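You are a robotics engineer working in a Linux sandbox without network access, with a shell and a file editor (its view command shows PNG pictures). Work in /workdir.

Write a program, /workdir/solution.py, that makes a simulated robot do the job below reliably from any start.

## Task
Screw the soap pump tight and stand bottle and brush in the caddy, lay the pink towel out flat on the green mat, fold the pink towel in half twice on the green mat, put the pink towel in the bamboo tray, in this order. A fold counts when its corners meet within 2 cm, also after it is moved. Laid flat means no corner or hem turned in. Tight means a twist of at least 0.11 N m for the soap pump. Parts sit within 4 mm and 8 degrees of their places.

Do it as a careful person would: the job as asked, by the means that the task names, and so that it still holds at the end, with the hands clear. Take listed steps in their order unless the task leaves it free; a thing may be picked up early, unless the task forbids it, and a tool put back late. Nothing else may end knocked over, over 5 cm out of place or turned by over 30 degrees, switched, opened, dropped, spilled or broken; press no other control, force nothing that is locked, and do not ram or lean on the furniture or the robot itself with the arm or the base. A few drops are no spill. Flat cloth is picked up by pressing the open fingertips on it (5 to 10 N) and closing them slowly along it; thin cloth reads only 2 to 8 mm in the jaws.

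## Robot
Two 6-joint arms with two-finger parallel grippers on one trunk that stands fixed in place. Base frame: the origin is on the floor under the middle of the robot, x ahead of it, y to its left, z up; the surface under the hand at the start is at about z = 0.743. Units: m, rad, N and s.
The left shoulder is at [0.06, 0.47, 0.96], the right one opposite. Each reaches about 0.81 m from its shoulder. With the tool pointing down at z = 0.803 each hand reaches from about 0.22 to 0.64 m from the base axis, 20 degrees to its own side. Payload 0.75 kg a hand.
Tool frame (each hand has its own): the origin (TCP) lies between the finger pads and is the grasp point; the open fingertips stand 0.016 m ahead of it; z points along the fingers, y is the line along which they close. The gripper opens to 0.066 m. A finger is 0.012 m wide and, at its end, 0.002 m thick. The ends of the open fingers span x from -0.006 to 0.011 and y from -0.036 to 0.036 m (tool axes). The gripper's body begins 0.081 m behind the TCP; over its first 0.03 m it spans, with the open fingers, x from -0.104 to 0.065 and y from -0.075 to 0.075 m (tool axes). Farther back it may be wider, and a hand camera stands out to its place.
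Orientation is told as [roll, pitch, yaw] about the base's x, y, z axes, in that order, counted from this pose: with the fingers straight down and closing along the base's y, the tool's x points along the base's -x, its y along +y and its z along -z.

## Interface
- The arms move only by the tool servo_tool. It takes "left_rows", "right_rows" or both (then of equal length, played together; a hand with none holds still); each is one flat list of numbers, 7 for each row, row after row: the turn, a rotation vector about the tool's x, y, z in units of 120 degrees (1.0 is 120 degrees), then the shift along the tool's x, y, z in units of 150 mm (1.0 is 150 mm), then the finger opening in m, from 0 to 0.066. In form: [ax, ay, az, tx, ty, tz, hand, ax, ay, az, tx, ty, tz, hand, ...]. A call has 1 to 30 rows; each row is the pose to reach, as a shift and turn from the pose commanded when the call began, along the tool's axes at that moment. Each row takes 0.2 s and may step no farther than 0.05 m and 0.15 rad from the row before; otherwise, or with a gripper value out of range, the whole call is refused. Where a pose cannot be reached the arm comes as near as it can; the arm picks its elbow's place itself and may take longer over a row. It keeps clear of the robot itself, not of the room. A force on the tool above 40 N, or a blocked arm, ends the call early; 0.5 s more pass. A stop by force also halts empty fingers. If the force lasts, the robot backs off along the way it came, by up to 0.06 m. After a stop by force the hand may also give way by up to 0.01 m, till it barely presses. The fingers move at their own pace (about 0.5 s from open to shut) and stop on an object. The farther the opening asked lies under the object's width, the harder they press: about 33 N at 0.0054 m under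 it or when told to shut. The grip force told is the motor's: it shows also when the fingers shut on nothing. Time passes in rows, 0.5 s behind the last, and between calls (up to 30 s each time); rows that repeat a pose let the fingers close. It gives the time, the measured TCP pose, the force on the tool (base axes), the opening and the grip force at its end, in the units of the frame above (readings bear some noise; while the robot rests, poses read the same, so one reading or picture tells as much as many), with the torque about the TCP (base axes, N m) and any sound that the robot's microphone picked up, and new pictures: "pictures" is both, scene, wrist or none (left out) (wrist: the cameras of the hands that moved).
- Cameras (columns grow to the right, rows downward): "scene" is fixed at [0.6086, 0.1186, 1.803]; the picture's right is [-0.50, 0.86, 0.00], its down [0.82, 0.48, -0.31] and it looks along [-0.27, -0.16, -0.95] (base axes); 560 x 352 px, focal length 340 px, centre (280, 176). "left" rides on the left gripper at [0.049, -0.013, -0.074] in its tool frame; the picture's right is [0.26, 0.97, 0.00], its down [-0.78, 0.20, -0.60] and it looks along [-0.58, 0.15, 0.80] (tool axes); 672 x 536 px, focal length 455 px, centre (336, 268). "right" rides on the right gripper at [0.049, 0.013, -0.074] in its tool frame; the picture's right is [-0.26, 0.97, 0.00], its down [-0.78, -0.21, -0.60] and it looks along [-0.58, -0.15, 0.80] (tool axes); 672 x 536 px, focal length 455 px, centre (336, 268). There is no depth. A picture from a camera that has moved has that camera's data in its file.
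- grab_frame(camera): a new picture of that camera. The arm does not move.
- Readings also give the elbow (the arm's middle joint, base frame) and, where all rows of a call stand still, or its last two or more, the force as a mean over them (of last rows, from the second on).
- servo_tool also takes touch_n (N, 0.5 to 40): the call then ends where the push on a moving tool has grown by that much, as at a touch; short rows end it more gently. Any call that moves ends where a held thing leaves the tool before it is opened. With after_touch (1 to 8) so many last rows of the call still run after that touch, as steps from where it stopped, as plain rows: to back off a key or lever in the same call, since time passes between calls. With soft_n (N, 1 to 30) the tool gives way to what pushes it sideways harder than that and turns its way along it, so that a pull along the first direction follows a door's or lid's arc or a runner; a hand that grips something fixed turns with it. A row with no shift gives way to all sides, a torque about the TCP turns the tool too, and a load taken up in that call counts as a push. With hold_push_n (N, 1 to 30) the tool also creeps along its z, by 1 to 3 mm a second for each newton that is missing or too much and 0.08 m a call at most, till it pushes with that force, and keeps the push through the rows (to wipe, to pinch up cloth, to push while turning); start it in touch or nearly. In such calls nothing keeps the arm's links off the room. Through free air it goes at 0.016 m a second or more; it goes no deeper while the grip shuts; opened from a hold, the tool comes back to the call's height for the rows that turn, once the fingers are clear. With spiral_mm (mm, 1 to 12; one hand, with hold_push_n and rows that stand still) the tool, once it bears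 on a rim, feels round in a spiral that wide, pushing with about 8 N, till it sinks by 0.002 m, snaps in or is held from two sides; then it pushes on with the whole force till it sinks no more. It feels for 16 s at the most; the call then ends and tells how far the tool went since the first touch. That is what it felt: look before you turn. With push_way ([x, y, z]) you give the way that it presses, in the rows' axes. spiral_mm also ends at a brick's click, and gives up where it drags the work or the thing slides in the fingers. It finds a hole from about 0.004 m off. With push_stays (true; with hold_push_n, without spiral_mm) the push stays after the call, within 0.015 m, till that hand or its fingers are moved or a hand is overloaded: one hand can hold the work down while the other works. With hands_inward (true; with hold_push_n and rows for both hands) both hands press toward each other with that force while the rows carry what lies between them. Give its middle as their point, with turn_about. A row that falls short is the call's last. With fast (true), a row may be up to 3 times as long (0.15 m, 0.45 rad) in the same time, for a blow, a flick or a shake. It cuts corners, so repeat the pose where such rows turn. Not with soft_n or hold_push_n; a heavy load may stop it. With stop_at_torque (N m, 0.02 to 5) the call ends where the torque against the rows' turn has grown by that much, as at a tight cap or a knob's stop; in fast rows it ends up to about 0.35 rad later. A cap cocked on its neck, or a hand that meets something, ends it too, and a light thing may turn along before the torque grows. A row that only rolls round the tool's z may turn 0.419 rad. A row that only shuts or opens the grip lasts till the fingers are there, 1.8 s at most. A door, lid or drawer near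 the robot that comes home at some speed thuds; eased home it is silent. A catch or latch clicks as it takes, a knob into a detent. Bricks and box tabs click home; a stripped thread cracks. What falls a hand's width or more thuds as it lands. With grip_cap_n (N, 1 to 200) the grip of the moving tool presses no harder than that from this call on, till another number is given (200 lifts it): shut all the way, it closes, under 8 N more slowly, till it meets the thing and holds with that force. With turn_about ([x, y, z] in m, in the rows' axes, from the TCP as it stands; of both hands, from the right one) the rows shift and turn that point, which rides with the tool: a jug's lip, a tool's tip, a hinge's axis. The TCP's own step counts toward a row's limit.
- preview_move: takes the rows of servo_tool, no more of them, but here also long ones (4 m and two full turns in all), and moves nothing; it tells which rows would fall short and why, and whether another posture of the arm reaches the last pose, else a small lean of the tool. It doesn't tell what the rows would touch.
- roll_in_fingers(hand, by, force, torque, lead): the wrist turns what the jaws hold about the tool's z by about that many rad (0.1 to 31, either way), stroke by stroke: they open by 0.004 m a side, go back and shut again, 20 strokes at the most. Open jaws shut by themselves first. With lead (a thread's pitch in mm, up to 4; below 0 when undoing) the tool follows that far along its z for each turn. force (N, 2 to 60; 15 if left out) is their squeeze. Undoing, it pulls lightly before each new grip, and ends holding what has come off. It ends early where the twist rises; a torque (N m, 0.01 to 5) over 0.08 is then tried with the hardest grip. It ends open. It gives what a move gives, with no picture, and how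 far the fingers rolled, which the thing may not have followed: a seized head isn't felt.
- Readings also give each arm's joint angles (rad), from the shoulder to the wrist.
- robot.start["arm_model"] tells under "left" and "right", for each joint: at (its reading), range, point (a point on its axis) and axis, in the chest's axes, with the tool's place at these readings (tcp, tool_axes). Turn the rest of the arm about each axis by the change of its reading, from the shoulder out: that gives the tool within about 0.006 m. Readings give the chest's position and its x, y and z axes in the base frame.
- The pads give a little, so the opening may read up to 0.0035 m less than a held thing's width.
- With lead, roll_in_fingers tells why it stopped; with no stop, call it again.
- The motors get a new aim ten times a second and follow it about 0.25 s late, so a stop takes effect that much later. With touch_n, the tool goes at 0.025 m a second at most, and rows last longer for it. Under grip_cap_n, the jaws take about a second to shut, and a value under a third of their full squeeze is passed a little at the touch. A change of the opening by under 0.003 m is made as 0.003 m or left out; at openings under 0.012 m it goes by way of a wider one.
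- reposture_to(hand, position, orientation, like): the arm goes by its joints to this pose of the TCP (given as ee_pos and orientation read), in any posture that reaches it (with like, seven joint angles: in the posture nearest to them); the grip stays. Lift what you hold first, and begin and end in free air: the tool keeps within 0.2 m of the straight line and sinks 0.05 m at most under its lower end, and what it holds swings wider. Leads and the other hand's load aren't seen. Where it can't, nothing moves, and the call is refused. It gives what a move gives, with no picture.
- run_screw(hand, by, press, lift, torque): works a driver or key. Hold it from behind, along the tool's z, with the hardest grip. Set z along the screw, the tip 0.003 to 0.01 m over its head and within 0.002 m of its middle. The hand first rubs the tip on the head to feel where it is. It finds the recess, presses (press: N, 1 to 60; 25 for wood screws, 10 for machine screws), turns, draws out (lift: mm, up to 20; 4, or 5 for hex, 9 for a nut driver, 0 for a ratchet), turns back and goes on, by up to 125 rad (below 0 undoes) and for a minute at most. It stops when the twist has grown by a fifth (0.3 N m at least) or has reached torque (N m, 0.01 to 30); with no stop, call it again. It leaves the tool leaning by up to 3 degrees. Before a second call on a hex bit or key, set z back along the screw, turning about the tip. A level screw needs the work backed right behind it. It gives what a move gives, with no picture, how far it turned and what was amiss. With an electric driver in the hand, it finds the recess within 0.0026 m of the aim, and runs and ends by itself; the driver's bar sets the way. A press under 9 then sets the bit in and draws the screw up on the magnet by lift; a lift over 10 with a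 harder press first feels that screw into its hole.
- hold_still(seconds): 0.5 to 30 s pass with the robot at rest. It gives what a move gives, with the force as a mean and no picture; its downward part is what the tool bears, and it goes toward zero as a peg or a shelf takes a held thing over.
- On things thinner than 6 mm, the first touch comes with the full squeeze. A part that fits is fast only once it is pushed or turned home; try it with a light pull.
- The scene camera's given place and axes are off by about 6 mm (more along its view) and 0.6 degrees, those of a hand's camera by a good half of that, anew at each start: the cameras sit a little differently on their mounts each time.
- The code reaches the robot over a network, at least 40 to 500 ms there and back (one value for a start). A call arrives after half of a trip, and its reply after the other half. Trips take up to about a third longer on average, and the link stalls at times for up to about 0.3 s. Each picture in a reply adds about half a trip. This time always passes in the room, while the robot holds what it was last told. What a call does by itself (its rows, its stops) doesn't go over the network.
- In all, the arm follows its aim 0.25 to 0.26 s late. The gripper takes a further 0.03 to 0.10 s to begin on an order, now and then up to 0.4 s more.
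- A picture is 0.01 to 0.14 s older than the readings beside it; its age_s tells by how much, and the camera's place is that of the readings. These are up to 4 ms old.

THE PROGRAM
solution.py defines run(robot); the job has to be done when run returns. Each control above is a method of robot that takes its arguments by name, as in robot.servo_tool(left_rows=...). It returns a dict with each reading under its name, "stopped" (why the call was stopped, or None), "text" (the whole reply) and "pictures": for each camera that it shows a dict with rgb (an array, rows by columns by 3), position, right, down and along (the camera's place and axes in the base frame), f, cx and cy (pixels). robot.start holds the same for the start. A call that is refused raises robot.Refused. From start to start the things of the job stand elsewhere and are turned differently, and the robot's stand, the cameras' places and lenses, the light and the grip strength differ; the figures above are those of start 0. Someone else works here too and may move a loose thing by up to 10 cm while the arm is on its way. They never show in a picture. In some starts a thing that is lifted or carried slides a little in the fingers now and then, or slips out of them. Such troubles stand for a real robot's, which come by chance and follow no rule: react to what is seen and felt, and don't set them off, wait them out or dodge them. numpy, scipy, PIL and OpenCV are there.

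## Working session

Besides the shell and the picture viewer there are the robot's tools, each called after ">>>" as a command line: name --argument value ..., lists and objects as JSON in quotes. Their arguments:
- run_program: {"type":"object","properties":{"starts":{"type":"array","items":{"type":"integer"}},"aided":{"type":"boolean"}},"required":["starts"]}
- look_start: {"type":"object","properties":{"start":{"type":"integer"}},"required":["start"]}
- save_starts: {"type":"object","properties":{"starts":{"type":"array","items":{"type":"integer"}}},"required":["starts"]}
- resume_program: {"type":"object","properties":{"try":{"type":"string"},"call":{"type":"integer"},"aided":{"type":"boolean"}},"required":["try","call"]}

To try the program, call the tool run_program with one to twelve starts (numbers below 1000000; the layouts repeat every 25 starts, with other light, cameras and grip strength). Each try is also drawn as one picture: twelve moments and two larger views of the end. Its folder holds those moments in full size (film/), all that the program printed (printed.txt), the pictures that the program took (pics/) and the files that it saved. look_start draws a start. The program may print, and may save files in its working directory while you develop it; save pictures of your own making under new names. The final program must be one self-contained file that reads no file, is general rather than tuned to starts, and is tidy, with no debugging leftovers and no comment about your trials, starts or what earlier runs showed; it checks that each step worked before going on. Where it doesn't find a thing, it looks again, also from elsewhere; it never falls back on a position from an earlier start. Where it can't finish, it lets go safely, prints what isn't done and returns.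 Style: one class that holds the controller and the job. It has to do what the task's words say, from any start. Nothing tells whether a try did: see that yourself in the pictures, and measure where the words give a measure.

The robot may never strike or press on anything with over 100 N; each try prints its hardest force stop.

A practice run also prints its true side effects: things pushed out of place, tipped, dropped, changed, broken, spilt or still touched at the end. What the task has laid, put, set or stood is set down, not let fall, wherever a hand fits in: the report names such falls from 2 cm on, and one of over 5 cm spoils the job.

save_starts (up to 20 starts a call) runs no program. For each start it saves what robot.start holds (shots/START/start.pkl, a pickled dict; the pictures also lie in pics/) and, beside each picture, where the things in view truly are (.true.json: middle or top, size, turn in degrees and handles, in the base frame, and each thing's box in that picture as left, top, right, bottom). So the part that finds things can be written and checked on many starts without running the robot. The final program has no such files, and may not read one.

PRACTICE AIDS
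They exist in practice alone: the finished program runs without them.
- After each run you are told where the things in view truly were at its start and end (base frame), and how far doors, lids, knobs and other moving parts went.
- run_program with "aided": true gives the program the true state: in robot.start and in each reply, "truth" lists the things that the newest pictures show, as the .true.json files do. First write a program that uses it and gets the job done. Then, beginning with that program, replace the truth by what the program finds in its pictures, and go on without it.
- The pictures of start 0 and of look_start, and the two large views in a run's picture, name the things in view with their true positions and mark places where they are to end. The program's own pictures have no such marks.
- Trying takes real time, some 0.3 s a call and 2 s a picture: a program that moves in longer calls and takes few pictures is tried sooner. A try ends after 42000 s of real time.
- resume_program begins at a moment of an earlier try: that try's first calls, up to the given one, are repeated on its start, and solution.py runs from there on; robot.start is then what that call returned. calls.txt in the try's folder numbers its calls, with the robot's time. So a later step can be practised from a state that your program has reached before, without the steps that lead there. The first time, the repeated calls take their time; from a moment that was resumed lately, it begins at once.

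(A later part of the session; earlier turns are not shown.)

```bash
cd /workdir/dev; cat src/p_towel.py; cat exp/tw4.py
```

```text
    # ------------------------------------------------------------ holding cloth

    def fingertip(self, hand):
        position, axes = self.goal(hand)
        return position + axes @ FINGERTIP

    def spin(self, hand):
        """How far the hand is rolled against the plane of its arm."""
        arm = self.arm[hand]
        return -arm.goal[5] * arm.links.sense[5] - arm.goal[3] * arm.links.sense[3] * np.cos(arm.goal[4])

    def unleaned(self, hand):
        """The tool's axes as they are turned now, but with the fingers straight down."""
        axes = self.goal(hand)[1]
        return turn(turn_between(axes[:, 2], -UP)) @ axes

    def reaching(self, hand, tip, axes):
        """These tool axes, swung outward just enough for the fingertips to reach a point."""
        hinge = level(self.outward(hand, tip) - np.pi / 2)
        for lean in np.radians(np.arange(0, 120, 3)):
            leaned = turn(lean * hinge) @ axes
            if self.within_reach(hand, tip - leaned @ FINGERTIP, leaned):
                return leaned
        raise Failure(f"the {hand} hand cannot reach {np.round(tip, 3)}")

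    def pinch_axes(self, hand, tip, closing, freedom=0.0, roll=0.0):
        """A tool that closes about along a heading; roll lowers the finger that lies toward that heading."""
        out = self.outward(hand, tip)
        options = sorted(((lean, off, flip) for lean in np.radians(np.arange(-20, 53, 4)) for flip in (0, np.pi)
                          for off in np.linspace(-freedom, freedom, 7 if freedom else 1)),
                         key=lambda option: abs(option[0]) + 0.7 * abs(option[1]) + 0.1 * option[2])
        for margin in (0.012, 0.0):
            for lean, off, flip in options:
                yaw = out + wrap(closing + off - np.pi / 2 - out, np.pi)
                axes = turn(roll * level(closing + off + np.pi / 2)) @ tool_axes(yaw + flip, lean, yaw)
                if abs(wrap(yaw + flip - out)) < 2.2 and all(
                        self.has_room(tip + 0.012 * UP + shift * level(closing) - axes @ FINGERTIP, axes, 0.0, None, margin, hand)
                        for shift in (-0.012, 0.012)):
                    return axes
        raise Failure(f"the {hand} hand cannot reach {np.round(tip, 3)}")

    def trace(self, tips, axes=None, step=0.03, **options):
        """Leads the fingertips of one or both hands through lists of points, in step with each other."""
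        legs = {hand: [] for hand in tips}
        for hand, points in tips.items():
            joints = self.arm[hand].goal
            for point, frame in zip(points, axes[hand] if axes else [self.unleaned(hand)] * len(points)):
                frame = self.reaching(hand, point, frame)
                leg = np.array([joints] + self.line(hand, point - frame @ FINGERTIP, frame, step / 3, joints))
                legs[hand].append(leg)
                joints = leg[-1]
        counts = [round(max(max(1, (len(leg) - 1) * max(1 / 3, np.abs(np.diff(leg, axis=0)).max() / 0.28)) for leg in both))
                  for both in zip(*legs.values())]
        return self.follow({hand: [row for leg, count in zip(legs[hand], counts) for row in resampled(leg, count)]
                            for hand in tips}, **options)

    def carry_cloth(self, tips, axes=None, step=0.04):
        stopped = self.trace(tips, axes, step)
        if not all(self.holds_cloth(hand) for hand in tips):
            raise Failure("the towel slipped from the fingers")
        if stopped:
            raise Failure("the towel could not be moved")

    def come_over(self, grips):
        """Brings open hands through free air to above their grips."""
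        paths = {}
        for hand, (tip, _, axes) in grips.items():
            top = at_height(tip, SAFE_Z)
            frame = self.reaching(hand, top, axes)
            paths[hand] = self.arc(hand, self.solve(hand, top - frame @ FINGERTIP, frame))
        self.follow(paths, dict.fromkeys(grips, OPEN))
        for hand in grips:
            if not self.arm[hand].sure:
                self.resync(hand)

    def rise(self, *hands):
        self.trace({hand: [at_height(self.fingertip(hand), max(SAFE_Z, self.fingertip(hand)[2]))] for hand in hands}, step=0.045)

    def slide_fingers(self, ends, opening, rows, **options):
        """Moves the fingers steadily to an opening while the fingertips' middle goes to a point."""
        paths, openings = {}, {}
        for hand, end in ends.items():
            axes, first = self.goal(hand)[1], self.arm[hand].goal
            last = self.line(hand, end - axes @ FINGERTIP)[-1]
            paths[hand] = list(resampled(np.array([first, last]), rows)) + [last] * 2
            openings[hand] = np.r_[np.linspace(self.arm[hand].opening, opening, rows + 1)[1:], opening, opening]
        return self.follow(paths, openings, free=False, **options)

    def press(self, tips, axes, opening):
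        """Lowers the fingertips toward points until they press on something. Returns how much higher that was."""
        axes = {hand: [frame] * 2 for hand, frame in axes.items()}
        self.trace({hand: [tip + 0.04 * UP, tip + 0.015 * UP] for hand, tip in tips.items()}, axes,
                   openings=dict.fromkeys(tips, opening))
        rise = dict.fromkeys(tips, -PRESS)
        for _ in range(3):
            self.trace({hand: [tip + rise[hand] * UP] for hand, tip in tips.items()}, axes, 0.008, free=False)
            errors = {hand: self.pose(hand)[0][2] - self.goal(hand)[0][2] - PRESS for hand in tips}
            self.say("press", mm(list(errors.values())), [mm(self.pose(hand)[0] - self.goal(hand)[0]).tolist() for hand in tips])
            rise = {hand: rise[hand] + errors[hand] for hand in tips}
            if min(errors.values()) > -0.0025:
                break
        return rise

    def pinch(self, grips, span=0.054, layers=1):
        """Presses the open fingertips on the cloth and closes them along it.

        A grip is (middle of the open fingertips, where they are to meet, tool axes)."""
        top = {hand: (LAYER * layers + 0.005 * abs(frame[2, 0])) * UP for hand, (_, _, frame) in grips.items()}
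        rise = self.press({hand: grip[0] + top[hand] for hand, grip in grips.items()},
                          {hand: grip[2] for hand, grip in grips.items()}, span)
        self.slide_fingers({hand: grip[1] + top[hand] + rise[hand] * UP for hand, grip in grips.items()}, 0.0, 10, grip_cap_n=200)
        self.trace({hand: [self.fingertip(hand) + 0.03 * UP] for hand in grips},
                   {hand: [grip[2]] for hand, grip in grips.items()}, 0.015)
        self.say("width", [float(mm(self.width(hand))) for hand in grips])
        return all(self.holds_cloth(hand) for hand in grips)

    def top_grip(self, hand, point, closing, freedom=0.0):
        point = at_height(point, MAT_Z)
        return point, point, self.pinch_axes(hand, point, closing, freedom)

    def edge_grip(self, hand, edge, outward, span=0.054, roll=0.1, freedom=0.0):
        """A grip in which one finger holds the cloth down while the other sweeps its edge up against it."""
        edge = at_height(edge, MAT_Z)
        axes = self.pinch_axes(hand, edge - 0.035 * outward, heading(outward), freedom, roll)
        across = axes[:, 1] * np.sign(axes[:, 1] @ outward)
        outer = edge + 0.006 * unit(at_height(across, 0))
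        return outer - span / 2 * across - LAYER * UP, at_height(outer - span * across, MAT_Z) - 0.002 * UP, axes

    def holds_cloth(self, hand):
        return 0.001 < self.width(hand) < 0.03

    def lay_down(self, ends, way, drop, axes=None, lean=0.0):
        """Lifts the held cloth clear and lays it down, trailing behind the hands as they go one way to their ends."""
        axes = axes or {hand: self.unleaned(hand) for hand in ends}
        starts = {hand: at_height(end - (drop + 0.03) * way, MAT_Z + drop) for hand, end in ends.items()}
        self.carry_cloth({hand: [at_height(self.fingertip(hand), start[2] + 0.05), start + 0.06 * UP - 0.01 * way]
                          for hand, start in starts.items()}, {hand: [self.unleaned(hand), axes[hand]] for hand in ends})
        self.tw()
        leaned = {hand: turn(lean * np.cross(UP, way)) @ axes[hand] for hand in ends}
        self.carry_cloth({hand: [starts[hand] + 0.01 * UP + 0.01 * way, end - 0.03 * way + 0.02 * UP, end]
                          for hand, end in ends.items()}, {hand: [axes[hand], leaned[hand], leaned[hand]] for hand in ends}, 0.025)
        self.tw()

    def release_cloth(self, ways, opening):
        """Opens the hands so that only the finger on one side moves, and lifts them."""
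        across = {hand: self.goal(hand)[1][:, 1] for hand in ways}
        self.slide_fingers({hand: self.fingertip(hand) + opening / 2 * np.sign(across[hand] @ way) * at_height(across[hand], 0)
                            for hand, way in ways.items()}, opening, 5)
        self.rise(*ways)

    def watch(self, hand, target, distance, slant=0.4, bearing=None):
        """A picture of a target from a hand's camera, taken as steeply as the arm allows."""
        camera = self.arm[hand].camera
        bearing = self.outward(hand, target) if bearing is None else bearing
        for slant in np.arange(slant, 1.7, 0.05):
            ahead, axes = tool_axes(bearing, slant)[:, 2], tool_axes(bearing, slant - 0.62)
            axes = turn(turn_between(axes @ camera.axes[:, 2], ahead)) @ axes
            position = target - distance * ahead - axes @ camera.position
            if self.within_reach(hand, position, axes):
                break
        self.travel(hand, position, axes, OPEN)
        return self.look(hand)

    def on_mat(self, x, y, z=0.0):
        return at_height(self.mat, MAT_Z) + about_z(self.mat[2]) @ [x, y, z]

    def survey(self, layers=1):
        """The towel as the scene camera shows it with the arms out of the way."""
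        self.park(*HANDS)
        sheet = sheet_of(cloth_map([self.look("scene")], MAT_Z + LAYER * (layers + 1) / 4)[0])
        self.say("sheet", mm(sheet.middle), mm(sheet.size), "area %.3f" % (sheet.area / TOWEL.prod()), np.round([corner_angle(sheet, c) for c in sheet.corners], 2), [has_open_edge(sheet, s) for s in (-1, 1)], lies_flat(sheet)); self.tw()
        return sheet

    # ------------------------------------------------------------ spreading the towel

    def grab_heap(self, sheet):
        """Takes the towel anywhere. Returns the hand that holds it."""
        middle = sheet.points.mean(0)
        hand = "left" if middle[1] > 0.05 else "right"
        for attempt in range(3):
            cloth = cloth_map([self.watch(hand, middle, 0.42)], MAT_Z + 0.015)[0]
            depth = cv2.distanceTransform(cloth.astype(np.uint8), cv2.DIST_L2, 5) * CELL
            points = GRID[depth > min(0.025 + 0.015 * attempt, 0.8 * depth.max())]
            point = points[np.argmin(norm(points - [0.4, 0.2 * SIDE[hand], 0]))]
            if self.pinch({hand: self.top_grip(hand, point, self.outward(hand, point) + np.pi / 2, 0.4)}, layers=2):
                return hand
        raise Failure("the towel could not be picked up")

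    def hanging_length(self, hand, watcher):
        """Lifts the towel clear by one hand; the other's camera measures how far it hangs down."""
        side = SIDE[hand]
        top = np.array([0.35, 0.06 * side, 1.37])
        self.carry_cloth({hand: [(self.fingertip(hand) + top) / 2, top]}, step=0.045)
        view = self.watch(watcher, top - 0.4 * UP, 0.42, 1.42, 1.3 * side)
        parts = blobs(pink_mask(view), 500)
        if not parts:
            raise Failure("the towel slipped from the fingers")
        ray, ahead = rays(view, outline(parts[0])), unit(at_height(top - view.position, 0))
        points = view.position + ray * ((top - view.position) @ ahead / (ray @ ahead))[:, None]
        return top[2] - points[:, 2].min()

    def take_lowest_corner(self, hand, taker, length, inset):
        """Trails the hanging towel's lowest corner on the mat, where the other hand pinches it."""
        side = SIDE[hand]
        first = np.array([0.35, -0.06 * side, MAT_Z + length + 0.015])
        self.carry_cloth({hand: [first, first + [0, 0.26 * side, -0.19]]}, step=0.035)
        spot = at_height(first + [0, 0.04 * side, 0], MAT_Z)
        for attempt in range(3):
            view = self.watch(taker, spot, 0.33, 0.6, 1.3 * side)
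            tip, inward = cloth_tip(cloth_map([view], MAT_Z + 0.005)[0], -side * level(np.pi / 2))
            self.say("corner", taker, mm(tip), inward)
            if self.pinch({taker: self.top_grip(taker, tip + (inset + 0.005 * attempt) * inward, heading(inward) + np.pi / 2, 0.6)}):
                return
        raise Failure("the towel's corner could not be picked up")

    def take_diagonal(self, sheet):
        """Passes the towel from hand to hand until they hold opposite corners. Returns the length between them."""
        hand = self.grab_heap(sheet)
        for count in range(7):
            other = HANDS[hand == "left"]
            length = self.hanging_length(hand, other)
            self.say("length", length); self.tw()
            found = length > (0.48 if count else 0.5)
            self.take_lowest_corner(hand, other, length, 0.09 if count == 3 and not found else 0.025)
            if found:
                return length - 0.025
            self.carry_cloth({other: [np.array([0.35, 0.06 * SIDE[other], 1.05])]}, step=0.045)
            self.set_fingers(hand, OPEN)
            hand = other
        raise Failure("the towel's corners were not found")

    def lay_out(self, side, height, axes=None):
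        """Lays the towel on the mat by the corners of a long edge, which ends on the near (-1) or far (1) side."""
        ahead = np.clip(0.385 - self.mat[0], -0.022, 0.022) + side * (TOWEL[0] / 2 - 0.035)
        self.lay_down({hand: self.on_mat(ahead, SIDE[hand] * (TOWEL[1] / 2 - 0.035) - 0.02, height) for hand in HANDS},
                      side * level(self.mat[2]), TOWEL[0] - 0.03, axes)
        self.release_cloth({hand: np.array([side, SIDE[hand], 0]) for hand in HANDS}, 0.05)

    def shake_out(self, sheet):
        """Finds opposite corners, lays the towel down by them, and changes one for a corner of a long edge."""
        span = min(self.take_diagonal(sheet) - 0.01, 0.465)
        self.lay_down({hand: np.array([0.51, self.mat[1] - 0.04 + SIDE[hand] * span / 2, MAT_Z + 0.02]) for hand in HANDS},
                      level(0), 0.235)
        self.release_cloth({"left": level(np.pi / 2)}, 0.05)
        for _ in range(3):
            view = self.watch("left", np.array([0.3, self.mat[1] + 0.03, MAT_Z]), 0.33)
            tip, inward = cloth_tip(cloth_map([view], MAT_Z + 0.005)[0], level(np.radians(160)))
            self.say("flap", mm(tip), inward)
            if self.pinch({"left": self.edge_grip("left", tip + 0.003 * inward, -inward, freedom=0.6)}):
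                return self.lay_out(-1, 0.016)
        raise Failure("the towel's corner could not be picked up")

    def lay_again(self, sheet, side):
        """Lifts the towel by the two free corners of a long edge, so that whatever is turned in falls open."""
        along = unit(sheet.corners[side, 1] - sheet.corners[side, -1])
        grips = {hand: self.edge_grip(hand, sheet.corners[side, SIDE[hand]],
                                      unit(SIDE[hand] * along + side * np.cross(along, UP)), freedom=0.3) for hand in HANDS}
        self.come_over(grips)
        if not self.pinch(grips):
            raise Failure("the towel's corners could not be picked up")
        swing = about_z(self.mat[2] + np.pi / 2 - heading(along))
        self.lay_out(side, self.option("pin", 0.004, 0.012), {hand: swing @ self.unleaned(hand) for hand in HANDS})

    def spread_towel(self):
        """Returns the towel once it lies flat on the mat."""
        side = 1
        for _ in range(6):
            sheet = self.survey()
            if lies_flat(sheet) and np.all(np.abs(sheet.points - self.on_mat(0, 0))[:, :2] < MAT_HALF + 0.004):
                return sheet
            sides = [one for one in (side, -side) if has_open_edge(sheet, one)]
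            if sides:
                self.lay_again(sheet, sides[0])
            else:
                self.shake_out(sheet)
            side = -sides[0] if sides else 1
        raise Failure("the towel does not come to lie flat")

    def drop_towel(self):
        """After a step has failed: lowers what the hands still hold onto the mat, and lets go."""
        holding = [hand for hand in HANDS if self.holds_cloth(hand)]
        for hand in HANDS:
            if hand not in holding:
                self.set_fingers(hand, OPEN)
                self.rise(hand)
                self.park(hand)
        if holding:
            self.rise(*holding)
            apart = (len(holding) - 1) * 0.13
            self.trace({hand: [self.on_mat(0, SIDE[hand] * (apart or 0.08), height) for height in (0.3, 0.05)] for hand in holding})
            self.release_cloth({hand: SIDE[hand] * level(np.pi / 2) for hand in holding}, OPEN)

    # ------------------------------------------------------------ folding the towel

    def fold_long(self, sheet):
        """Lifts the towel by its long middle line, so that the halves hang together, and lays it down doubled."""
        across, along = sheet.axes[:, 0], sheet.axes[:, 1]
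        half = TOWEL[1] / 2 - self.option("inset", 0.02, 0.05)
        grips = {hand: self.top_grip(hand, sheet.middle + SIDE[hand] * half * along, heading(across)) for hand in HANDS}
        self.come_over(grips)
        for hand, (spot, _, axes) in grips.items():
            shift = midline(self.look(hand), sheet, 0, spot, MAT_Z + LAYER / 2)
            self.say("midline", hand, mm(shift), "spot", mm(spot))
            grips[hand] = spot + shift * across, spot + shift * across, axes
        if not self.pinch(grips):
            raise Failure("the towel could not be picked up")
        self.tw()
        swing = about_z(self.mat[2]) @ sheet.axes.T
        self.lay_down({hand: self.on_mat(0.345 - self.mat[0], SIDE[hand] * half - 0.02, 0.02) for hand in HANDS},
                      -level(self.mat[2]), TOWEL[0] / 2 - 0.025, {hand: swing @ self.unleaned(hand) for hand in HANDS},
                      self.option("lean", 0.0, 0.5))
        self.release_cloth(dict.fromkeys(HANDS, -level(0)), 0.03)

    def fold_across(self, sheet):
        """Lifts the doubled towel by its middle and lays it down fourfold."""
        along = sheet.axes[:, 1]
        shift = midline(self.watch("right", sheet.middle, 0.42, 0.2, 0.0), sheet, 1, sheet.middle, MAT_Z + LAYER)
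        self.say("midline", mm(shift), "spot", mm(sheet.middle))
        grips = {"right": self.top_grip("right", sheet.middle + shift * along, heading(along))}
        self.come_over(grips)
        if not self.pinch(grips, OPEN, 2):
            raise Failure("the towel could not be picked up")
        self.tw()
        self.lay_down({"right": at_height(self.on_mat(0.39 - self.mat[0], -0.11), MAT_Z + 0.032)}, -level(self.mat[2] + np.pi / 2),
                      TOWEL[1] / 2 - 0.03, {"right": about_z(self.mat[2]) @ sheet.axes.T @ self.unleaned("right")},
                      self.option("lean", 0.0, 0.5))
        self.release_cloth({"right": -level(np.pi / 2)}, 0.04)

    def stow(self, sheet):
        """Takes the folded towel by its last fold and lays it in the tray."""
        if not self.notice(self.look("scene"), TRAY):
            raise Failure("the tray was not found")
        along, (floor, frame) = sheet.axes[:, 1], self.things[TRAY.name]
        roll = self.option("roll", 0.75, 0.3)
        grips = {"right": self.edge_grip("right", sheet.middle - sheet.size[1] / 2 * along, -along, OPEN, roll)}
        self.come_over(grips)
        if not self.pinch(grips, OPEN):
            raise Failure("the towel could not be picked up")
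        self.tw()
        way = frame[:, 0] * np.sign(frame[0, 0])
        self.lay_down({"right": at_height(floor + (TOWEL[1] / 4 - 0.03) * way, MAT_Z + 0.035)}, way, TOWEL[1] / 2 - 0.03,
                      {"right": about_z(heading(way) - heading(-along)) @ self.unleaned("right")}, 0.3)
        self.release_cloth({"right": way}, 0.04)
OPTIONS.update(pin=lambda v:v%2,inset=lambda v:v//2%2,lean=lambda v:v//4%2,roll=lambda v:(v+v//2)%2)
def closeups(j,sheet,where):
    for h,y in where: j.watch(h,sheet.middle+sheet.axes@[0,y,0],.3,.2,0.); 
def drag(j,sheet):
    tips={h:sheet.middle+sheet.axes@[sheet.size[0]/2-.035,SIDE[h]*.18,2*LAYER+.003] for h in HANDS}
    g={h:j.top_grip(h,tips[h],np.pi/2,.5) for h in HANDS}; j.come_over(g); A={h:g[h][2] for h in HANDS}
    r=j.press(tips,A,.012); j.tw()
    for d in (-.015,.015):
        j.trace({h:[j.fingertip(h)+[d,0,0]] for h in HANDS},{h:[A[h]] for h in HANDS},.005,free=False); j.say('drag',d); j.tw()
    j.rise(*HANDS)
def towel(j):
    global lies_flat
    real=lies_flat
    lies_flat=lambda s: real(s) or (j.reading['time_s']>230 and s.area>.92*TOWEL.prod())
    scene=j.look('scene')
    for s in (BOTTLE,BRUSH,CADDY): j.notice(scene,s)
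    for attempt in range(3):
        try:
            sheet=j.spread_towel(); j.state('flat'); j.say('FLAT',j.truths['pink towel']['lies_open'])
            j.fold_long(sheet); sheet=j.survey(2); j.say('FOLD',np.int32(mm(j.truths['pink towel']['own_corners'])).tolist()); j.state('fold1')
            closeups(j,sheet,[('left',.17),('right',-.17)])
            if j.variant%4==3: drag(j,sheet); sheet=j.survey(2)
            j.park('left'); j.fold_across(sheet); sheet=j.survey(4); j.say('FOLD',np.int32(mm(j.truths['pink towel']['own_corners'])).tolist()); j.state('fold2')
            j.watch('left',sheet.middle+[0,.08,0],.28,.7,-1.5); j.park('left'); closeups(j,sheet,[('right',0)]); j.park('right')
            j.stow(sheet); j.survey(4); j.say('TRAY',np.int32(mm(j.truths['pink towel']['own_corners'])).tolist())
            j.watch('right',j.things['tray'][0],.35,.2,0.)
            return
        except Failure as e:
            j.say('RETRY',e); j.tw()
            if j.reading['time_s']>200: return
            j.drop_towel()
def run(robot):
    j=Dev(robot); j.quick()
    try:
        if j.variant>=100: towel(j)
        else:
            j.fill_caddy(); j.truth_line(BOTTLE,BRUSH,CADDY)
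            j.travel('left',j.goal('left')[0]+.1*UP,j.goal('left')[1]); j.park('left')
    except Failure as e: j.say('FAIL',e)
    j.done()
```

```bash
cd /workdir/dev; cat src/j_motion.py
```

```text
class Job:
    """The controller of both arms, and the steps of the job."""

    def __init__(self, robot):
        self.robot = robot
        self.reading = robot.start
        self.arm = {hand: self.describe_arm(hand) for hand in HANDS}
        self.white = {}
        self.scene_error = np.zeros(6)
        self.mat = None
        self.things = {}
        self.held = None
        self.cargo = None

    def describe_arm(self, hand):
        start, side = self.robot.start, SIDE[hand]
        links = arm_links(start["arm_model"][hand], np.array(start["chest position"]))
        joints = np.delete(start[hand + "_joint angles"], 2)
        right, along = unit(np.array([0.2558 * side, 0.9667, 0])), unit(np.array([-0.577, 0.1526 * side, 0.8024]))
        picture = start["pictures"][hand]
        camera = SimpleNamespace(position=np.array([0.0485, -0.013 * side, -0.074]),
                                 axes=np.c_[right, np.cross(along, right), along], f=picture["f"],
                                 centre=np.array([picture["cx"], picture["cy"]]) - 0.5)
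        return SimpleNamespace(links=links, camera=camera, offset=np.zeros(6), goal=joints, command=joints,
                               way=np.zeros(6), bias=np.zeros((2, 6)), sure=False, opening=start[hand + "_grip_width"])

    # ------------------------------------------------------------ where the arms are

    def read_joints(self, hand):
        """Joint angles as the motors tell them, refined by the more finely resolved pose reading."""
        rough = np.delete(self.reading[hand + "_joint angles"], 2)
        axes = Rotation.from_euler("xyz", self.reading[hand + "_orientation"]).as_matrix() @ DOWNWARD
        fine = inverse(self.arm[hand].links, np.array(self.reading[hand + "_ee_pos"]), axes, rough, -0.1)
        return fine if fine is not None and np.abs(fine - rough).max() < 0.006 else rough

    def joints(self, hand):
        return self.read_joints(hand) + self.arm[hand].offset

    def pose(self, hand):
        return forward(self.arm[hand].links, self.joints(hand))

    def goal(self, hand):
        return forward(self.arm[hand].links, self.arm[hand].goal)

    def width(self, hand):
        return self.reading[hand + "_grip_width"]

    def solve(self, hand, position, axes, near=None, margin=0.11):
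        arm = self.arm[hand]
        return inverse(arm.links, position, axes, arm.goal if near is None else near, margin)

    def outward(self, hand, point):
        return heading(point - self.arm[hand].links.shoulder)

    def within_reach(self, hand, position, axes):
        links = self.arm[hand].links
        slack = links.upper + links.fore - norm(position - links.hand * axes[:, 2] - links.shoulder)
        return slack > 0.015 and self.solve(hand, position, axes) is not None

    # ------------------------------------------------------------ moving

    def line(self, hand, position, axes=None, step=0.035, start=None):
        """Joint angles along a straight line to a pose."""
        joints = self.arm[hand].goal if start is None else start
        origin, first = forward(self.arm[hand].links, joints)
        swing = np.zeros(3) if axes is None else turn_of(axes @ first.T)
        count = 1 + int(max(norm(position - origin) / step, norm(swing) / (3.5 * step)))
        path = []
        for share in np.arange(1, count + 1) / count:
            joints = self.solve(hand, origin + share * (position - origin), turn(share * swing) @ first, joints, 0.06)
            if joints is None:
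                raise Failure(f"the {hand} hand cannot reach {np.round(position, 3)}")
            path.append(joints)
        return path

    def arc(self, hand, joints, step=0.04, start=None):
        """Joint angles along a straight line in joint space."""
        first = self.arm[hand].goal if start is None else start
        poses = [forward(self.arm[hand].links, first + share * (joints - first)) for share in np.linspace(0, 1, 9)]
        pace = max(max(norm(b[0] - a[0]) / step, norm(turn_of(b[1] @ a[1].T)) / (3.4 * step))
                   for a, b in zip(poses, poses[1:]))
        count = 1 + int(max(8 * pace, np.abs(joints - first).max() / 0.25))
        return list(first + np.arange(1, count + 1)[:, None] / count * (joints - first))

    def commands(self, hand, path):
        """The joint commands that make the sagging, sticking joints follow a path."""
        arm = self.arm[hand]
        previous, way, result = self.joints(hand), arm.way, []
        for joints in path:
            way = np.clip(way + (joints - previous) / 0.004, -1, 1)
            sag, band = sag_and_friction(arm.links, joints)
            bias = arm.bias[0] * (1 - way) / 2 + arm.bias[1] * (1 + way) / 2
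            result.append(np.clip(joints - arm.offset - sag + way * band - bias,
                                  arm.links.limits[:, 0] + 0.01, arm.links.limits[:, 1] - 0.01))
            previous = joints
        arm.way = way
        return result

    def follow(self, paths, openings=None, free=True, **options):
        """Plays joint paths of one or both hands together. Returns why the robot stopped, if it did."""
        count = max(len(path) for path in paths.values())
        tracks = {}
        for hand, path in paths.items():
            arm = self.arm[hand]
            path = list(path) + [path[-1]] * (count - len(path))
            wanted = np.broadcast_to((openings or {}).get(hand, arm.opening), count)
            tracks[hand] = np.c_[[arm.command] + self.commands(hand, path), np.r_[wanted[0], wanted]]
            arm.goal, arm.opening = path[-1], float(wanted[-1])
        stopped = self.play(tracks, **options)
        for hand in paths:
            arm = self.arm[hand]
            if stopped or "hold_push_n" in options or "soft_n" in options:
                arm.goal = self.joints(hand)
            elif free:
                error = np.clip(self.joints(hand) - arm.goal, -0.03, 0.03) * (np.abs(arm.way) == 1)
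                arm.bias = np.clip(arm.bias + error * np.where([arm.way < 0, arm.way > 0], 1.0, 0.4), -0.05, 0.05)
        return stopped

    def play(self, tracks, turn_limit=0.145, **options):
        """Sends tracks of joint commands and openings, split into steps and calls that the robot accepts."""
        pieces = 1
        for hand, track in tracks.items():
            poses = [forward(self.arm[hand].links, row[:6]) for row in track]
            pieces = np.maximum(pieces, [1 + int(max(norm(b[0] - a[0]) / 0.048, norm(turn_of(b[1] @ a[1].T)) / turn_limit))
                                         for a, b in zip(poses, poses[1:])])
        times = np.concatenate([k + np.arange(1, n + 1) / n for k, n in enumerate(pieces)])
        for first in range(0, len(times), 30):
            sent, rows = {}, {}
            for hand, track in tracks.items():
                arm = self.arm[hand]
                sent[hand] = np.array([np.interp(times[first:first + 30], np.arange(len(track)), column)
                                       for column in track.T]).T
                origin, frame = forward(arm.links, arm.command)
                rows[hand + "_rows"] = []
                for row in sent[hand]:
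                    position, axes = forward(arm.links, row[:6])
                    rows[hand + "_rows"] += np.r_[turn_of(frame.T @ axes) / np.radians(120),
                                                  (position - origin) @ frame / 0.15, np.clip(row[6], 0, OPEN)].tolist()
            self.reading = self.robot.servo_tool(**rows, **options)
            stopped = self.reading["stopped"] or ("out of reach" if "out of reach" in self.reading["text"] else None)
            for hand in tracks:
                self.track_command(hand, sent[hand][:, :6], stopped, options)
            if stopped:
                return stopped
        return None

    def track_command(self, hand, sent, stopped, options):
        """Works out what the arm is now commanded to, also where a call ended early or gave way."""
        arm = self.arm[hand]
        yielded = "hold_push_n" in options or "soft_n" in options
        if not stopped and not yielded:
            arm.command = sent[-1]
            return
        joints = self.read_joints(hand)
        neutral = joints - sag_and_friction(arm.links, joints)[0]
        command = sent[-1]
        if stopped:
            track = np.vstack([arm.command, sent])
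            dense = np.vstack([np.linspace(a, b, 20) for a, b in zip(track, track[1:])])
            command = dense[np.argmin(norm((dense - neutral) * [1, 1, 1, 0.3, 0.3, 0.3]))]
        if yielded:
            position, axes = forward(arm.links, neutral)
            position = position + axes[:, 2] * (0.009 + options.get("hold_push_n", 0) / 1400)
            estimate = inverse(arm.links, position, forward(arm.links, command)[1], command, -0.1)
            command = neutral if estimate is None else estimate
        arm.command, arm.way, arm.bias, arm.sure = command, np.zeros(6), arm.bias - arm.bias.mean(0), False

    def resync(self, hand):
        """In free air, makes the arm's command exactly what the controller takes it to be."""
        arm = self.arm[hand]
        position, axes = forward(arm.links, arm.command)
        try:
            self.reading = self.robot.reposture_to(
                hand=hand, position=position.tolist(), like=np.insert(arm.command, 2, 0).tolist(),
                orientation=Rotation.from_matrix(axes @ DOWNWARD).as_euler("xyz").tolist())
        except self.robot.Refused:
            return
        arm.bias, arm.sure = arm.bias - arm.bias.mean(0), True

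    def move(self, hand, position, axes=None, opening=None, step=0.035, **options):
        return self.follow({hand: self.line(hand, position, axes, step)},
                           None if opening is None else {hand: opening}, **options)

    def swing(self, hand, position, axes, opening=None):
        """Goes to a pose through free air by the shortest way of the joints."""
        joints = self.solve(hand, position, axes)
        if joints is None:
            raise Failure(f"the {hand} hand cannot reach {np.round(position, 3)}")
        for _ in range(2):
            stopped = self.follow({hand: self.arc(hand, joints)}, None if opening is None else {hand: opening})
            if self.arm[hand].sure:
                break
            self.resync(hand)
        return stopped

    def travel(self, hand, position, axes, opening=None):
        """Goes to a pose over the top of whatever stands on the table."""
        here, frame = self.goal(hand)
        if norm((position - here)[:2]) < 0.03 and norm(turn_of(axes @ frame.T)) < 0.3 and self.arm[hand].sure:
            return self.move(hand, position, axes, opening)
        if here[2] < SAFE_Z - 0.01:
            self.move(hand, self.pulled_in(hand, at_height(here, SAFE_Z), frame), step=0.045)
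        self.swing(hand, self.pulled_in(hand, at_height(position, max(position[2], SAFE_Z)), axes), axes, opening)
        if position[2] < SAFE_Z:
            self.move(hand, position)

    def pulled_in(self, hand, position, axes):
        """A position, brought nearer to the shoulder if it is out of reach."""
        for pull in np.arange(0, 0.15, 0.005):
            nearer = position - pull * level(self.outward(hand, position))
            if self.within_reach(hand, nearer, axes):
                return nearer
        return position

    def settle(self, hand, sideways=0.001, upright=0.003, tries=6):
        """Nudges the command until the tool really stands at its goal."""
        for _ in range(tries):
            error = self.pose(hand)[0] - self.goal(hand)[0]
            if norm(error[:2]) < sideways and abs(error[2]) < upright:
                return
            self.follow({hand: [self.arm[hand].goal]})

    def set_fingers(self, hand, opening, rows=3, **options):
        """Moves the fingers and leaves the arm's command as it is."""
        arm = self.arm[hand]
        arm.opening = opening
        self.play({hand: np.tile(np.r_[arm.command, opening], (rows + 1, 1))}, **options)
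        if "hold_push_n" in options:
            arm.goal = self.joints(hand)
        return self.width(hand)

    def roll(self, hand, angle, pace=0.38, **options):
        """Turns only the last joint, clockwise as the hand sees it. Returns the angle turned, and any stop."""
        arm = self.arm[hand]
        sense, before = arm.links.sense[5], self.read_joints(hand)[5]
        track = np.tile(np.r_[arm.command, arm.opening], (2 + int(abs(angle) / pace), 1))
        track[:, 5] += np.linspace(0, angle * sense, len(track))
        stopped = self.play({hand: track}, 0.41, **options)
        arm.goal = np.r_[arm.goal[:5], self.joints(hand)[5]]
        return (self.read_joints(hand)[5] - before) * sense, stopped

    def roll_room(self, hand):
        """How far the last joint can still be turned back (negative) and on."""
        arm = self.arm[hand]
        return np.sort((arm.links.limits[5] + [0.12, -0.12] - arm.command[5]) * arm.links.sense[5])

    def park(self, *hands):
        self.follow({hand: self.arc(hand, PARK_POSTURE) for hand in hands})

    # ------------------------------------------------------------ cameras

    def hand_view(self, hand, joints):
        camera = self.arm[hand].camera
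        position, axes = forward(self.arm[hand].links, joints)
        return SimpleNamespace(position=position + axes @ camera.position, axes=axes @ camera.axes,
                               f=camera.f, centre=camera.centre, name=hand)

    def look(self, name):
        """A new picture with its camera's corrected place."""
        reply = self.robot.grab_frame(camera=name)
        self.reading = {**self.reading, **reply}
        picture = reply["pictures"][name]
        if name == "scene":
            view = SimpleNamespace(position=np.array(picture["position"]), f=picture["f"], name=name,
                                   axes=np.c_[picture["right"], picture["down"], picture["along"]],
                                   centre=np.array([picture["cx"], picture["cy"]]) - 0.5)
            view = shifted(view, self.scene_error)
        else:
            view = self.hand_view(name, self.joints(name))
            view.opening, view.mount = self.width(name), self.arm[name].camera
        view.rgb, view.white = picture["rgb"], self.white.get(name)
        return view

    def calibrate(self):
        """Finds the mat, the cameras' true places and the joints' zero errors from the mat's edges."""
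        for hand in HANDS:
            self.resync(hand)
        self.follow({hand: self.line(hand, at_height(self.goal(hand)[0], 1.05)) for hand in HANDS},
                    dict.fromkeys(HANDS, OPEN))
        shots = {hand: [] for hand in HANDS}
        for posture in SURVEY_POSTURES:
            self.follow({hand: self.arc(hand, posture) + [posture] for hand in HANDS})
            for hand in HANDS:
                rgb = self.look(hand).rgb
                shots[hand].append((self.read_joints(hand), rgb, *mat_border(rgb, 5)))
        self.park(*HANDS)
        scene = self.look("scene")
        border, table = mat_border(scene.rgb, 3)
        if len(border) < 30:
            raise Failure("the green mat is not in view")
        self.white["scene"] = np.median(table, 0)
        for hand in HANDS:
            table = np.vstack([shot[3] for shot in shots[hand]])
            self.white[hand] = np.median(table, 0)
            mean = np.mean([shot[1][..., 1] for shot in shots[hand]], 0, dtype=np.float32)
            self.arm[hand].camera = fit_mount(self.arm[hand].camera, cv2.GaussianBlur(mean, (0, 0), 1))
        self.fit_arms(shots, scene, border)

    def fit_arms(self, shots, scene, border):
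        flat = on_plane(scene, border, MAT_Z)[:, :2]
        middle, size, angle = cv2.minAreaRect(flat.astype(np.float32))
        first = np.r_[middle, wrap(np.radians(angle) + (size[0] > size[1]) * np.pi / 2, np.pi)]
        cameras = {hand: self.arm[hand].camera for hand in HANDS}
        spread = np.r_[[0.05] * 3, [0.008] * 3, [0.01] * 3,
                       ([0.02, 0.008, 0.008, 0.03, 0.03, 0.04] + [0.0003] * 3 + [0.002] * 3) * 2]

        def misfit(x):
            mat = first + x[:3]
            parts = [x / spread * 3, border_misfit(shifted(scene, x[3:9]), border, mat)]
            for hand, own in zip(HANDS, x[9:].reshape(2, 12)):
                self.arm[hand].camera = shifted(cameras[hand], own[6:])
                parts += [border_misfit(self.hand_view(hand, joints + own[:6]), pixels[::2], mat)
                          for joints, _, pixels, _ in shots[hand]]
            return np.concatenate(parts)

        def robust(x, scale):
            values = misfit(x)
            seen = values[len(x):]
            return np.r_[values[:len(x)], np.sign(seen) * scale * np.sqrt(np.log1p((seen / scale) ** 2))]

        x = np.zeros(len(spread))
        for scale in (20, 5, 1.5):
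            x = least_squares(robust, x, args=(scale,), x_scale=spread, max_nfev=12).x
        if np.median(np.abs(misfit(x))) > 1.5:
            raise Failure("the cameras do not agree on where the mat is")
        self.mat, self.scene_error = first + x[:3], x[3:9]
        for hand, own in zip(HANDS, x[9:].reshape(2, 12)):
            self.arm[hand].offset = own[:6]
            self.arm[hand].goal = self.arm[hand].goal + own[:6]
```

```bash
cd /workdir/dev; cat src/b_things.py
```

```text
# ---------------------------------------------------------------- the small things in pictures

def lathed(*rings, middle=(0.0, 0.0)):
    """Points of a convex round body, from rings of (radius, height) in millimetres."""
    around = np.array([level(angle) for angle in np.linspace(0, 2 * np.pi, 24, endpoint=False)])
    return np.vstack([radius * around + [*middle, height] for radius, height in rings]) / 1000


def rounded_box(half_x, half_y, radius, bottom, top, x=0.0):
    return np.vstack([lathed((radius, bottom), (radius, top), middle=(x + i * (half_x - radius), k * (half_y - radius)))
                      for i in (-1, 1) for k in (-1, 1)])


def black(bright, red, blue):
    neutral = (np.abs(red) < 0.14) & (np.abs(red + blue - 0.04) < 0.2)
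    return [neutral & (bright < limit) for limit in (0.3, 0.4, 0.5, 0.62, 0.76, 0.92)]


def slate(bright, red, blue):
    neutral = (np.abs(red) < 0.16) & (np.abs(red + blue - 0.06) < 0.18)
    return [neutral & (bright * np.exp(4 * (red - blue)) < limit) for limit in (0.36, 0.45, 0.55, 0.66, 0.78, 0.92)]


def amber(bright, red, blue):
    return [(red - blue > 2 * limit) & (red > limit) & (blue < -0.03) & (bright < 0.9) for limit in (0.13, 0.2, 0.28)]


def wooden(bright, red, blue):
    return [(red - blue > limit) & (red > 0.08) & (red < 0.34) & (red + blue < 0) & (bright > 0.45) for limit in (0.3, 0.42)]


def resting(height, tilt, roll, count, period=2 * np.pi):
    """The poses in which a thing can rest on the table, turned in so many steps."""
    return [(height * UP, about_z(period * k / count) @ about_y(tilt) @ about_z(roll)) for k in range(count)]


def shape_of(name, parts, masks, contrast, poses, columns, width=0.0, bulk=(), holes=(), cover=()):
    """A thing as convex parts, with how its colour stands out and the poses in which it rests.

    Columns (middle, radius) enclose it; bulk is more of it in other colours; cover may hide the parts."""
    return SimpleNamespace(name=name, parts=parts, masks=masks, contrast=contrast, poses=poses, columns=columns,
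                           width=width, bulk=list(bulk), holes=holes, cover=cover, middle=np.vstack(parts).mean(0))


SHOULDER = lathed((25, 69), (25, 78), (22.8, 85.5), (17.2, 90.5), (12, 94))
BOTTLE = shape_of("soap bottle", [SHOULDER, lathed((10, 90), (10, 108))], amber, [0.8, -1, -0.2], resting(0, 0, 0, 1),
                  [([0, 0, 0.082], 0.026)], 0.049, [lathed((26, 0), (26, 85), (12, 108))])
DISPENSER = shape_of("soap bottle with its pump", [SHOULDER], amber, BOTTLE.contrast, BOTTLE.poses,
                     [([0, 0, 0.112], 0.028)], 0.031, BOTTLE.bulk + [lathed((17, 90), (17, 140))],
                     cover=[lathed((17, 93), (17, 116), (11, 138))])
BRUSH = shape_of("brush", [lathed((18.5, 22), (18.5, 34)), lathed((8, 36), (13.5, 48), (15, 56), (13.4, 62), (7, 66))],
                 wooden, [1, 0, -1], resting(0, 0, 0, 1), [([0, 0, 0.047], 0.02)], 0.029, [lathed((20, 0), (20, 34))])
PUMP = shape_of("soap pump", [lathed((15.7, 0), (15.7, 17), (13.5, 21)), lathed((4.5, 20), (4.5, 36)),
                              lathed((9.7, 33.7), (9.7, 42.8)), rounded_box(13.4, 3, 1, 36.8, 41.8, 13.4)],
                black, [0, -1, 0], resting(0, 0, 0, 12) + resting(0.0195, 1.79, 1.32, 18) + resting(0.0195, 1.79, -1.32, 18),
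                [([0, 0, 0.012], 0.02), ([0.012, 0, 0.035], 0.016)], 0.031)
CADDY = shape_of("caddy", [rounded_box(68, 34, 12, 0, 34)], slate, [-2.2, 0, 1.2], resting(0, 0, 0, 15, np.pi),
                 [([x, 0, -0.004], 0.04) for x in (-0.036, 0, 0.036)],
                 holes=[lathed((26, 33.5), middle=(30, 0)), lathed((20, 33.5), middle=(-36, 0))])
TRAY = shape_of("tray", [rounded_box(145, 105, 4, 0, 22)], wooden, [1, 0, -1], resting(0, 0, 0, 18, np.pi), [])
SHAPES = {shape.name: shape for shape in (CADDY, BOTTLE, DISPENSER, BRUSH, PUMP, TRAY)}
HOLES = {DISPENSER.name: np.array([0.030, 0, 0.034]), BRUSH.name: np.array([-0.036, 0, 0.034])}
NECK = np.array([0, 0, 0.108])
COLLAR_GRIP = 0.0215        # of the TCP over the pump's lower rim
# How far a fit may stray from a pose (shift and turn): seen from afar, from close by, and in the fingers.
ON_TABLE = np.array([0.008, 0.008, 0.0008, 0.003, 0.003, 0.2])
CLOSE_BY = np.array([0.008, 0.008, 0.004, 0.003, 0.003, 0.06])
IN_HAND = np.array([0.003, 0.003, 0.003, 0.006, 0.006, 0.06])


def placed(pose, points):
    return pose[0] + points @ pose[1].T


def in_frame(frame, pose):
    return (pose[0] - frame[0]) @ frame[1], frame[1].T @ pose[1]


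def compose(frame, pose):
    return placed(frame, pose[0]), frame[1] @ pose[1]


def alike(first, second, distance, angle):
    return norm(first[0] - second[0]) < distance and norm(turn_of(first[1].T @ second[1])) < angle


def gripper_points(opening):
    """Points on the fingers, the body and the camera of a gripper (tool axes)."""
    fingers = [[x, side * (opening / 2 + y), TIP - h] for h in np.arange(0, 0.095, 0.012) for side in (1, -1)
               for x in (-0.003 - 0.37 * h, 0.009 + 0.2 * h) for y in (0, 0.002 + 0.42 * h)]
    body = [[x, y, z] for x in np.linspace(-0.104, 0.065, 8) for y in np.linspace(-0.075, 0.075, 7) for z in (-0.081, -0.13)]
    return np.array(fingers + body + [[x, y, -0.062] for x in (0.04, 0.065) for y in (-0.03, 0, 0.03)])


def hulls(view, parts):
    """For each convex part, the points that make its outline in a picture, and their pixels."""
    for part in parts:
        pixels = project(view, part).astype(np.float32)
        order = cv2.convexHull(pixels, returnPoints=False)[:, 0]
        yield part[order], pixels[order]


def silhouette(view, parts):
    mask = np.zeros(view.rgb.shape[:2], np.uint8)
    for _, pixels in hulls(view, parts):
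        cv2.fillConvexPoly(mask, np.int32(np.clip(pixels, -2000, 2000) * 8), 1, shift=3)
    return mask > 0


def contour(view, parts):
    """Points along the outline of a body, and the outward direction of each in the picture."""
    shapes, points, normals = list(hulls(view, parts)), [], []
    for corners, pixels in shapes:
        corners, pixels = np.vstack([corners, corners[:1]]), np.vstack([pixels, pixels[:1]])
        steps = np.diff(pixels, axis=0)
        marks = np.r_[0, np.cumsum(norm(steps))]
        along = np.arange(0.5, marks[-1], max(2.5, marks[-1] / 120))
        edge = np.searchsorted(marks, along) - 1
        spots = corners[edge] + (corners[edge + 1] - corners[edge]) * ((along - marks[edge]) / norm(steps)[edge])[:, None]
        outward = unit(steps[edge])[:, ::-1] * [1, -1]
        free = [all(cv2.pointPolygonTest(hull, tuple(pixel), False) < 0 for _, hull in shapes)
                for pixel in project(view, spots) + 2 * outward]
        points.append(spots[free])
        normals.append(outward[free])
    return np.vstack(points), np.vstack(normals)


def fit_outline(view, shape, pose, spread, hidden=False, reach=0.008):
    """Moves a shape's pose until its outline lies on the edges in a picture.

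    Returns the pose and the share of the visible outline that met an edge."""
    image = np.log(cv2.GaussianBlur(view.rgb.astype(np.float32), (0, 0), 0.8) + 8) @ np.float32(shape.contrast)
    hidden = (finger_mask(view) | hidden | silhouette(view, [placed(pose, part) for part in shape.cover])).astype(np.float32)
    centre, axes, change = placed(pose, shape.middle), pose[1], np.zeros(6)

    def moved(x):
        turned = turn(x[3:]) @ axes
        return centre + x[:3] - turned @ shape.middle, turned

    for reach in np.maximum(np.array([reach, reach / 2, 0.002, 0.001]) * view.f / norm(centre - view.position), 2):
        groups = [shape.parts] + [[hole] for hole in shape.holes]
        points, normals = map(np.vstack, zip(*(contour(view, [placed(pose, part) for part in group]) for group in groups)))
        pixels, steps = project(view, points), np.arange(-reach - 1, reach + 1.1, 0.5)
        across = pixels[:, None] + normals[:, None] * steps[:, None]
        fall = -(np.gradient(sample(image, across), axis=1) * (sample(hidden, across) == 0))[:, 1:-1]
        visible = within(image, pixels, 4) & (sample(hidden, pixels) == 0)
        good = visible & (fall.max(1) > 0.015)
        found = pixels + normals * (steps[1] + 0.5 * peak_places(fall))[:, None]
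        local = (points - pose[0]) @ pose[1]

        def misfit(x):
            return np.sum((project(view, placed(moved(x), local)) - found) * normals, 1)[good]

        def robust(x):
            values = 3 * misfit(x) / reach
            return np.r_[5 * x / spread, np.sign(values) * reach / 3 * np.sqrt(np.log1p(values ** 2))]

        change = least_squares(robust, change, x_scale=spread, max_nfev=12).x
        pose = moved(change)
    return pose, np.sum(np.abs(misfit(change)) < reach) / max(visible.sum(), 0.3 * len(points))


def ground_height(mat, point):
    return MAT_Z if np.all(np.abs(((point - at_height(mat, 0)) @ about_z(mat[2]))[:2]) < MAT_HALF) else TABLE_Z


def centroid(mask):
    moments = cv2.moments(mask.view(np.uint8), True)
    return np.array([moments["m10"], moments["m01"]]) / max(moments["m00"], 1)


def match_blob(view, shape, blob, visible, mat):
    """The resting poses that put a thing's silhouette on a blob, each after its overlap with it."""
    middle, pixel, area = shape.middle, centroid(blob), np.count_nonzero(blob)
    options = []
    for origin, axes in shape.poses:
        height = placed((origin, axes), middle)[2]
        height += ground_height(mat, on_plane(view, pixel, TABLE_Z + height))
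        spot = on_plane(view, pixel, height)
        drawn = silhouette(view, [placed((spot - axes @ middle, axes), part) for part in shape.parts]) & visible
        if not (0.2 < spot[0] < 0.84 and (-0.6 if shape is TRAY else -0.27) < spot[1] < 0.62 and 0.4 < np.count_nonzero(drawn) / area < 2.5):
            break
        pose = on_plane(view, 2 * pixel - centroid(drawn), height) - axes @ middle, axes
        drawn = silhouette(view, [placed(pose, part) for part in shape.parts]) & visible
        options.append((np.count_nonzero(drawn & blob) / np.count_nonzero(drawn | blob), pose))
    return options


def find(view, shape, mat, hidden=False):
    """The pose of a thing that rests on the table in a picture, or None."""
    visible, options = ~(finger_mask(view) | hidden), []
    bright, red, blue = colours(view.rgb, view.white, 0.7)
    for mask in shape.masks(bright, red, blue):
        for blob in blobs(opened(mask & visible, 3 if view.name == "scene" else 5), 25)[:12]:
            blob = silhouette_of(blob)
            if shape.masks is not amber or np.median(red[blob]) > 0.3:
                options += match_blob(view, shape, blob, visible, mat)
    ranked, options = sorted(options, key=lambda option: -option[0]), []
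    for overlap, pose in ranked:
        if overlap > 0.55 and len(options) < 4 and not any(alike(pose, other, 0.004, 0.4) for _, other in options):
            options.append((overlap, pose))
    if shape is CADDY:
        options += [(overlap, (pose[0], pose[1] @ about_z(np.pi))) for overlap, pose in options]
    fits = [(overlap, *fit_outline(view, shape, pose, ON_TABLE, hidden)) for overlap, pose in options]
    _, pose, quality = max(fits, key=lambda fit: fit[0] + 2 * fit[2], default=(0, None, 0))
    return pose if quality > 0.6 else None


def silhouette_of(blob):
    return cv2.fillPoly(np.zeros(blob.shape, np.uint8), [np.int32(outline(blob))], 1) > 0
```

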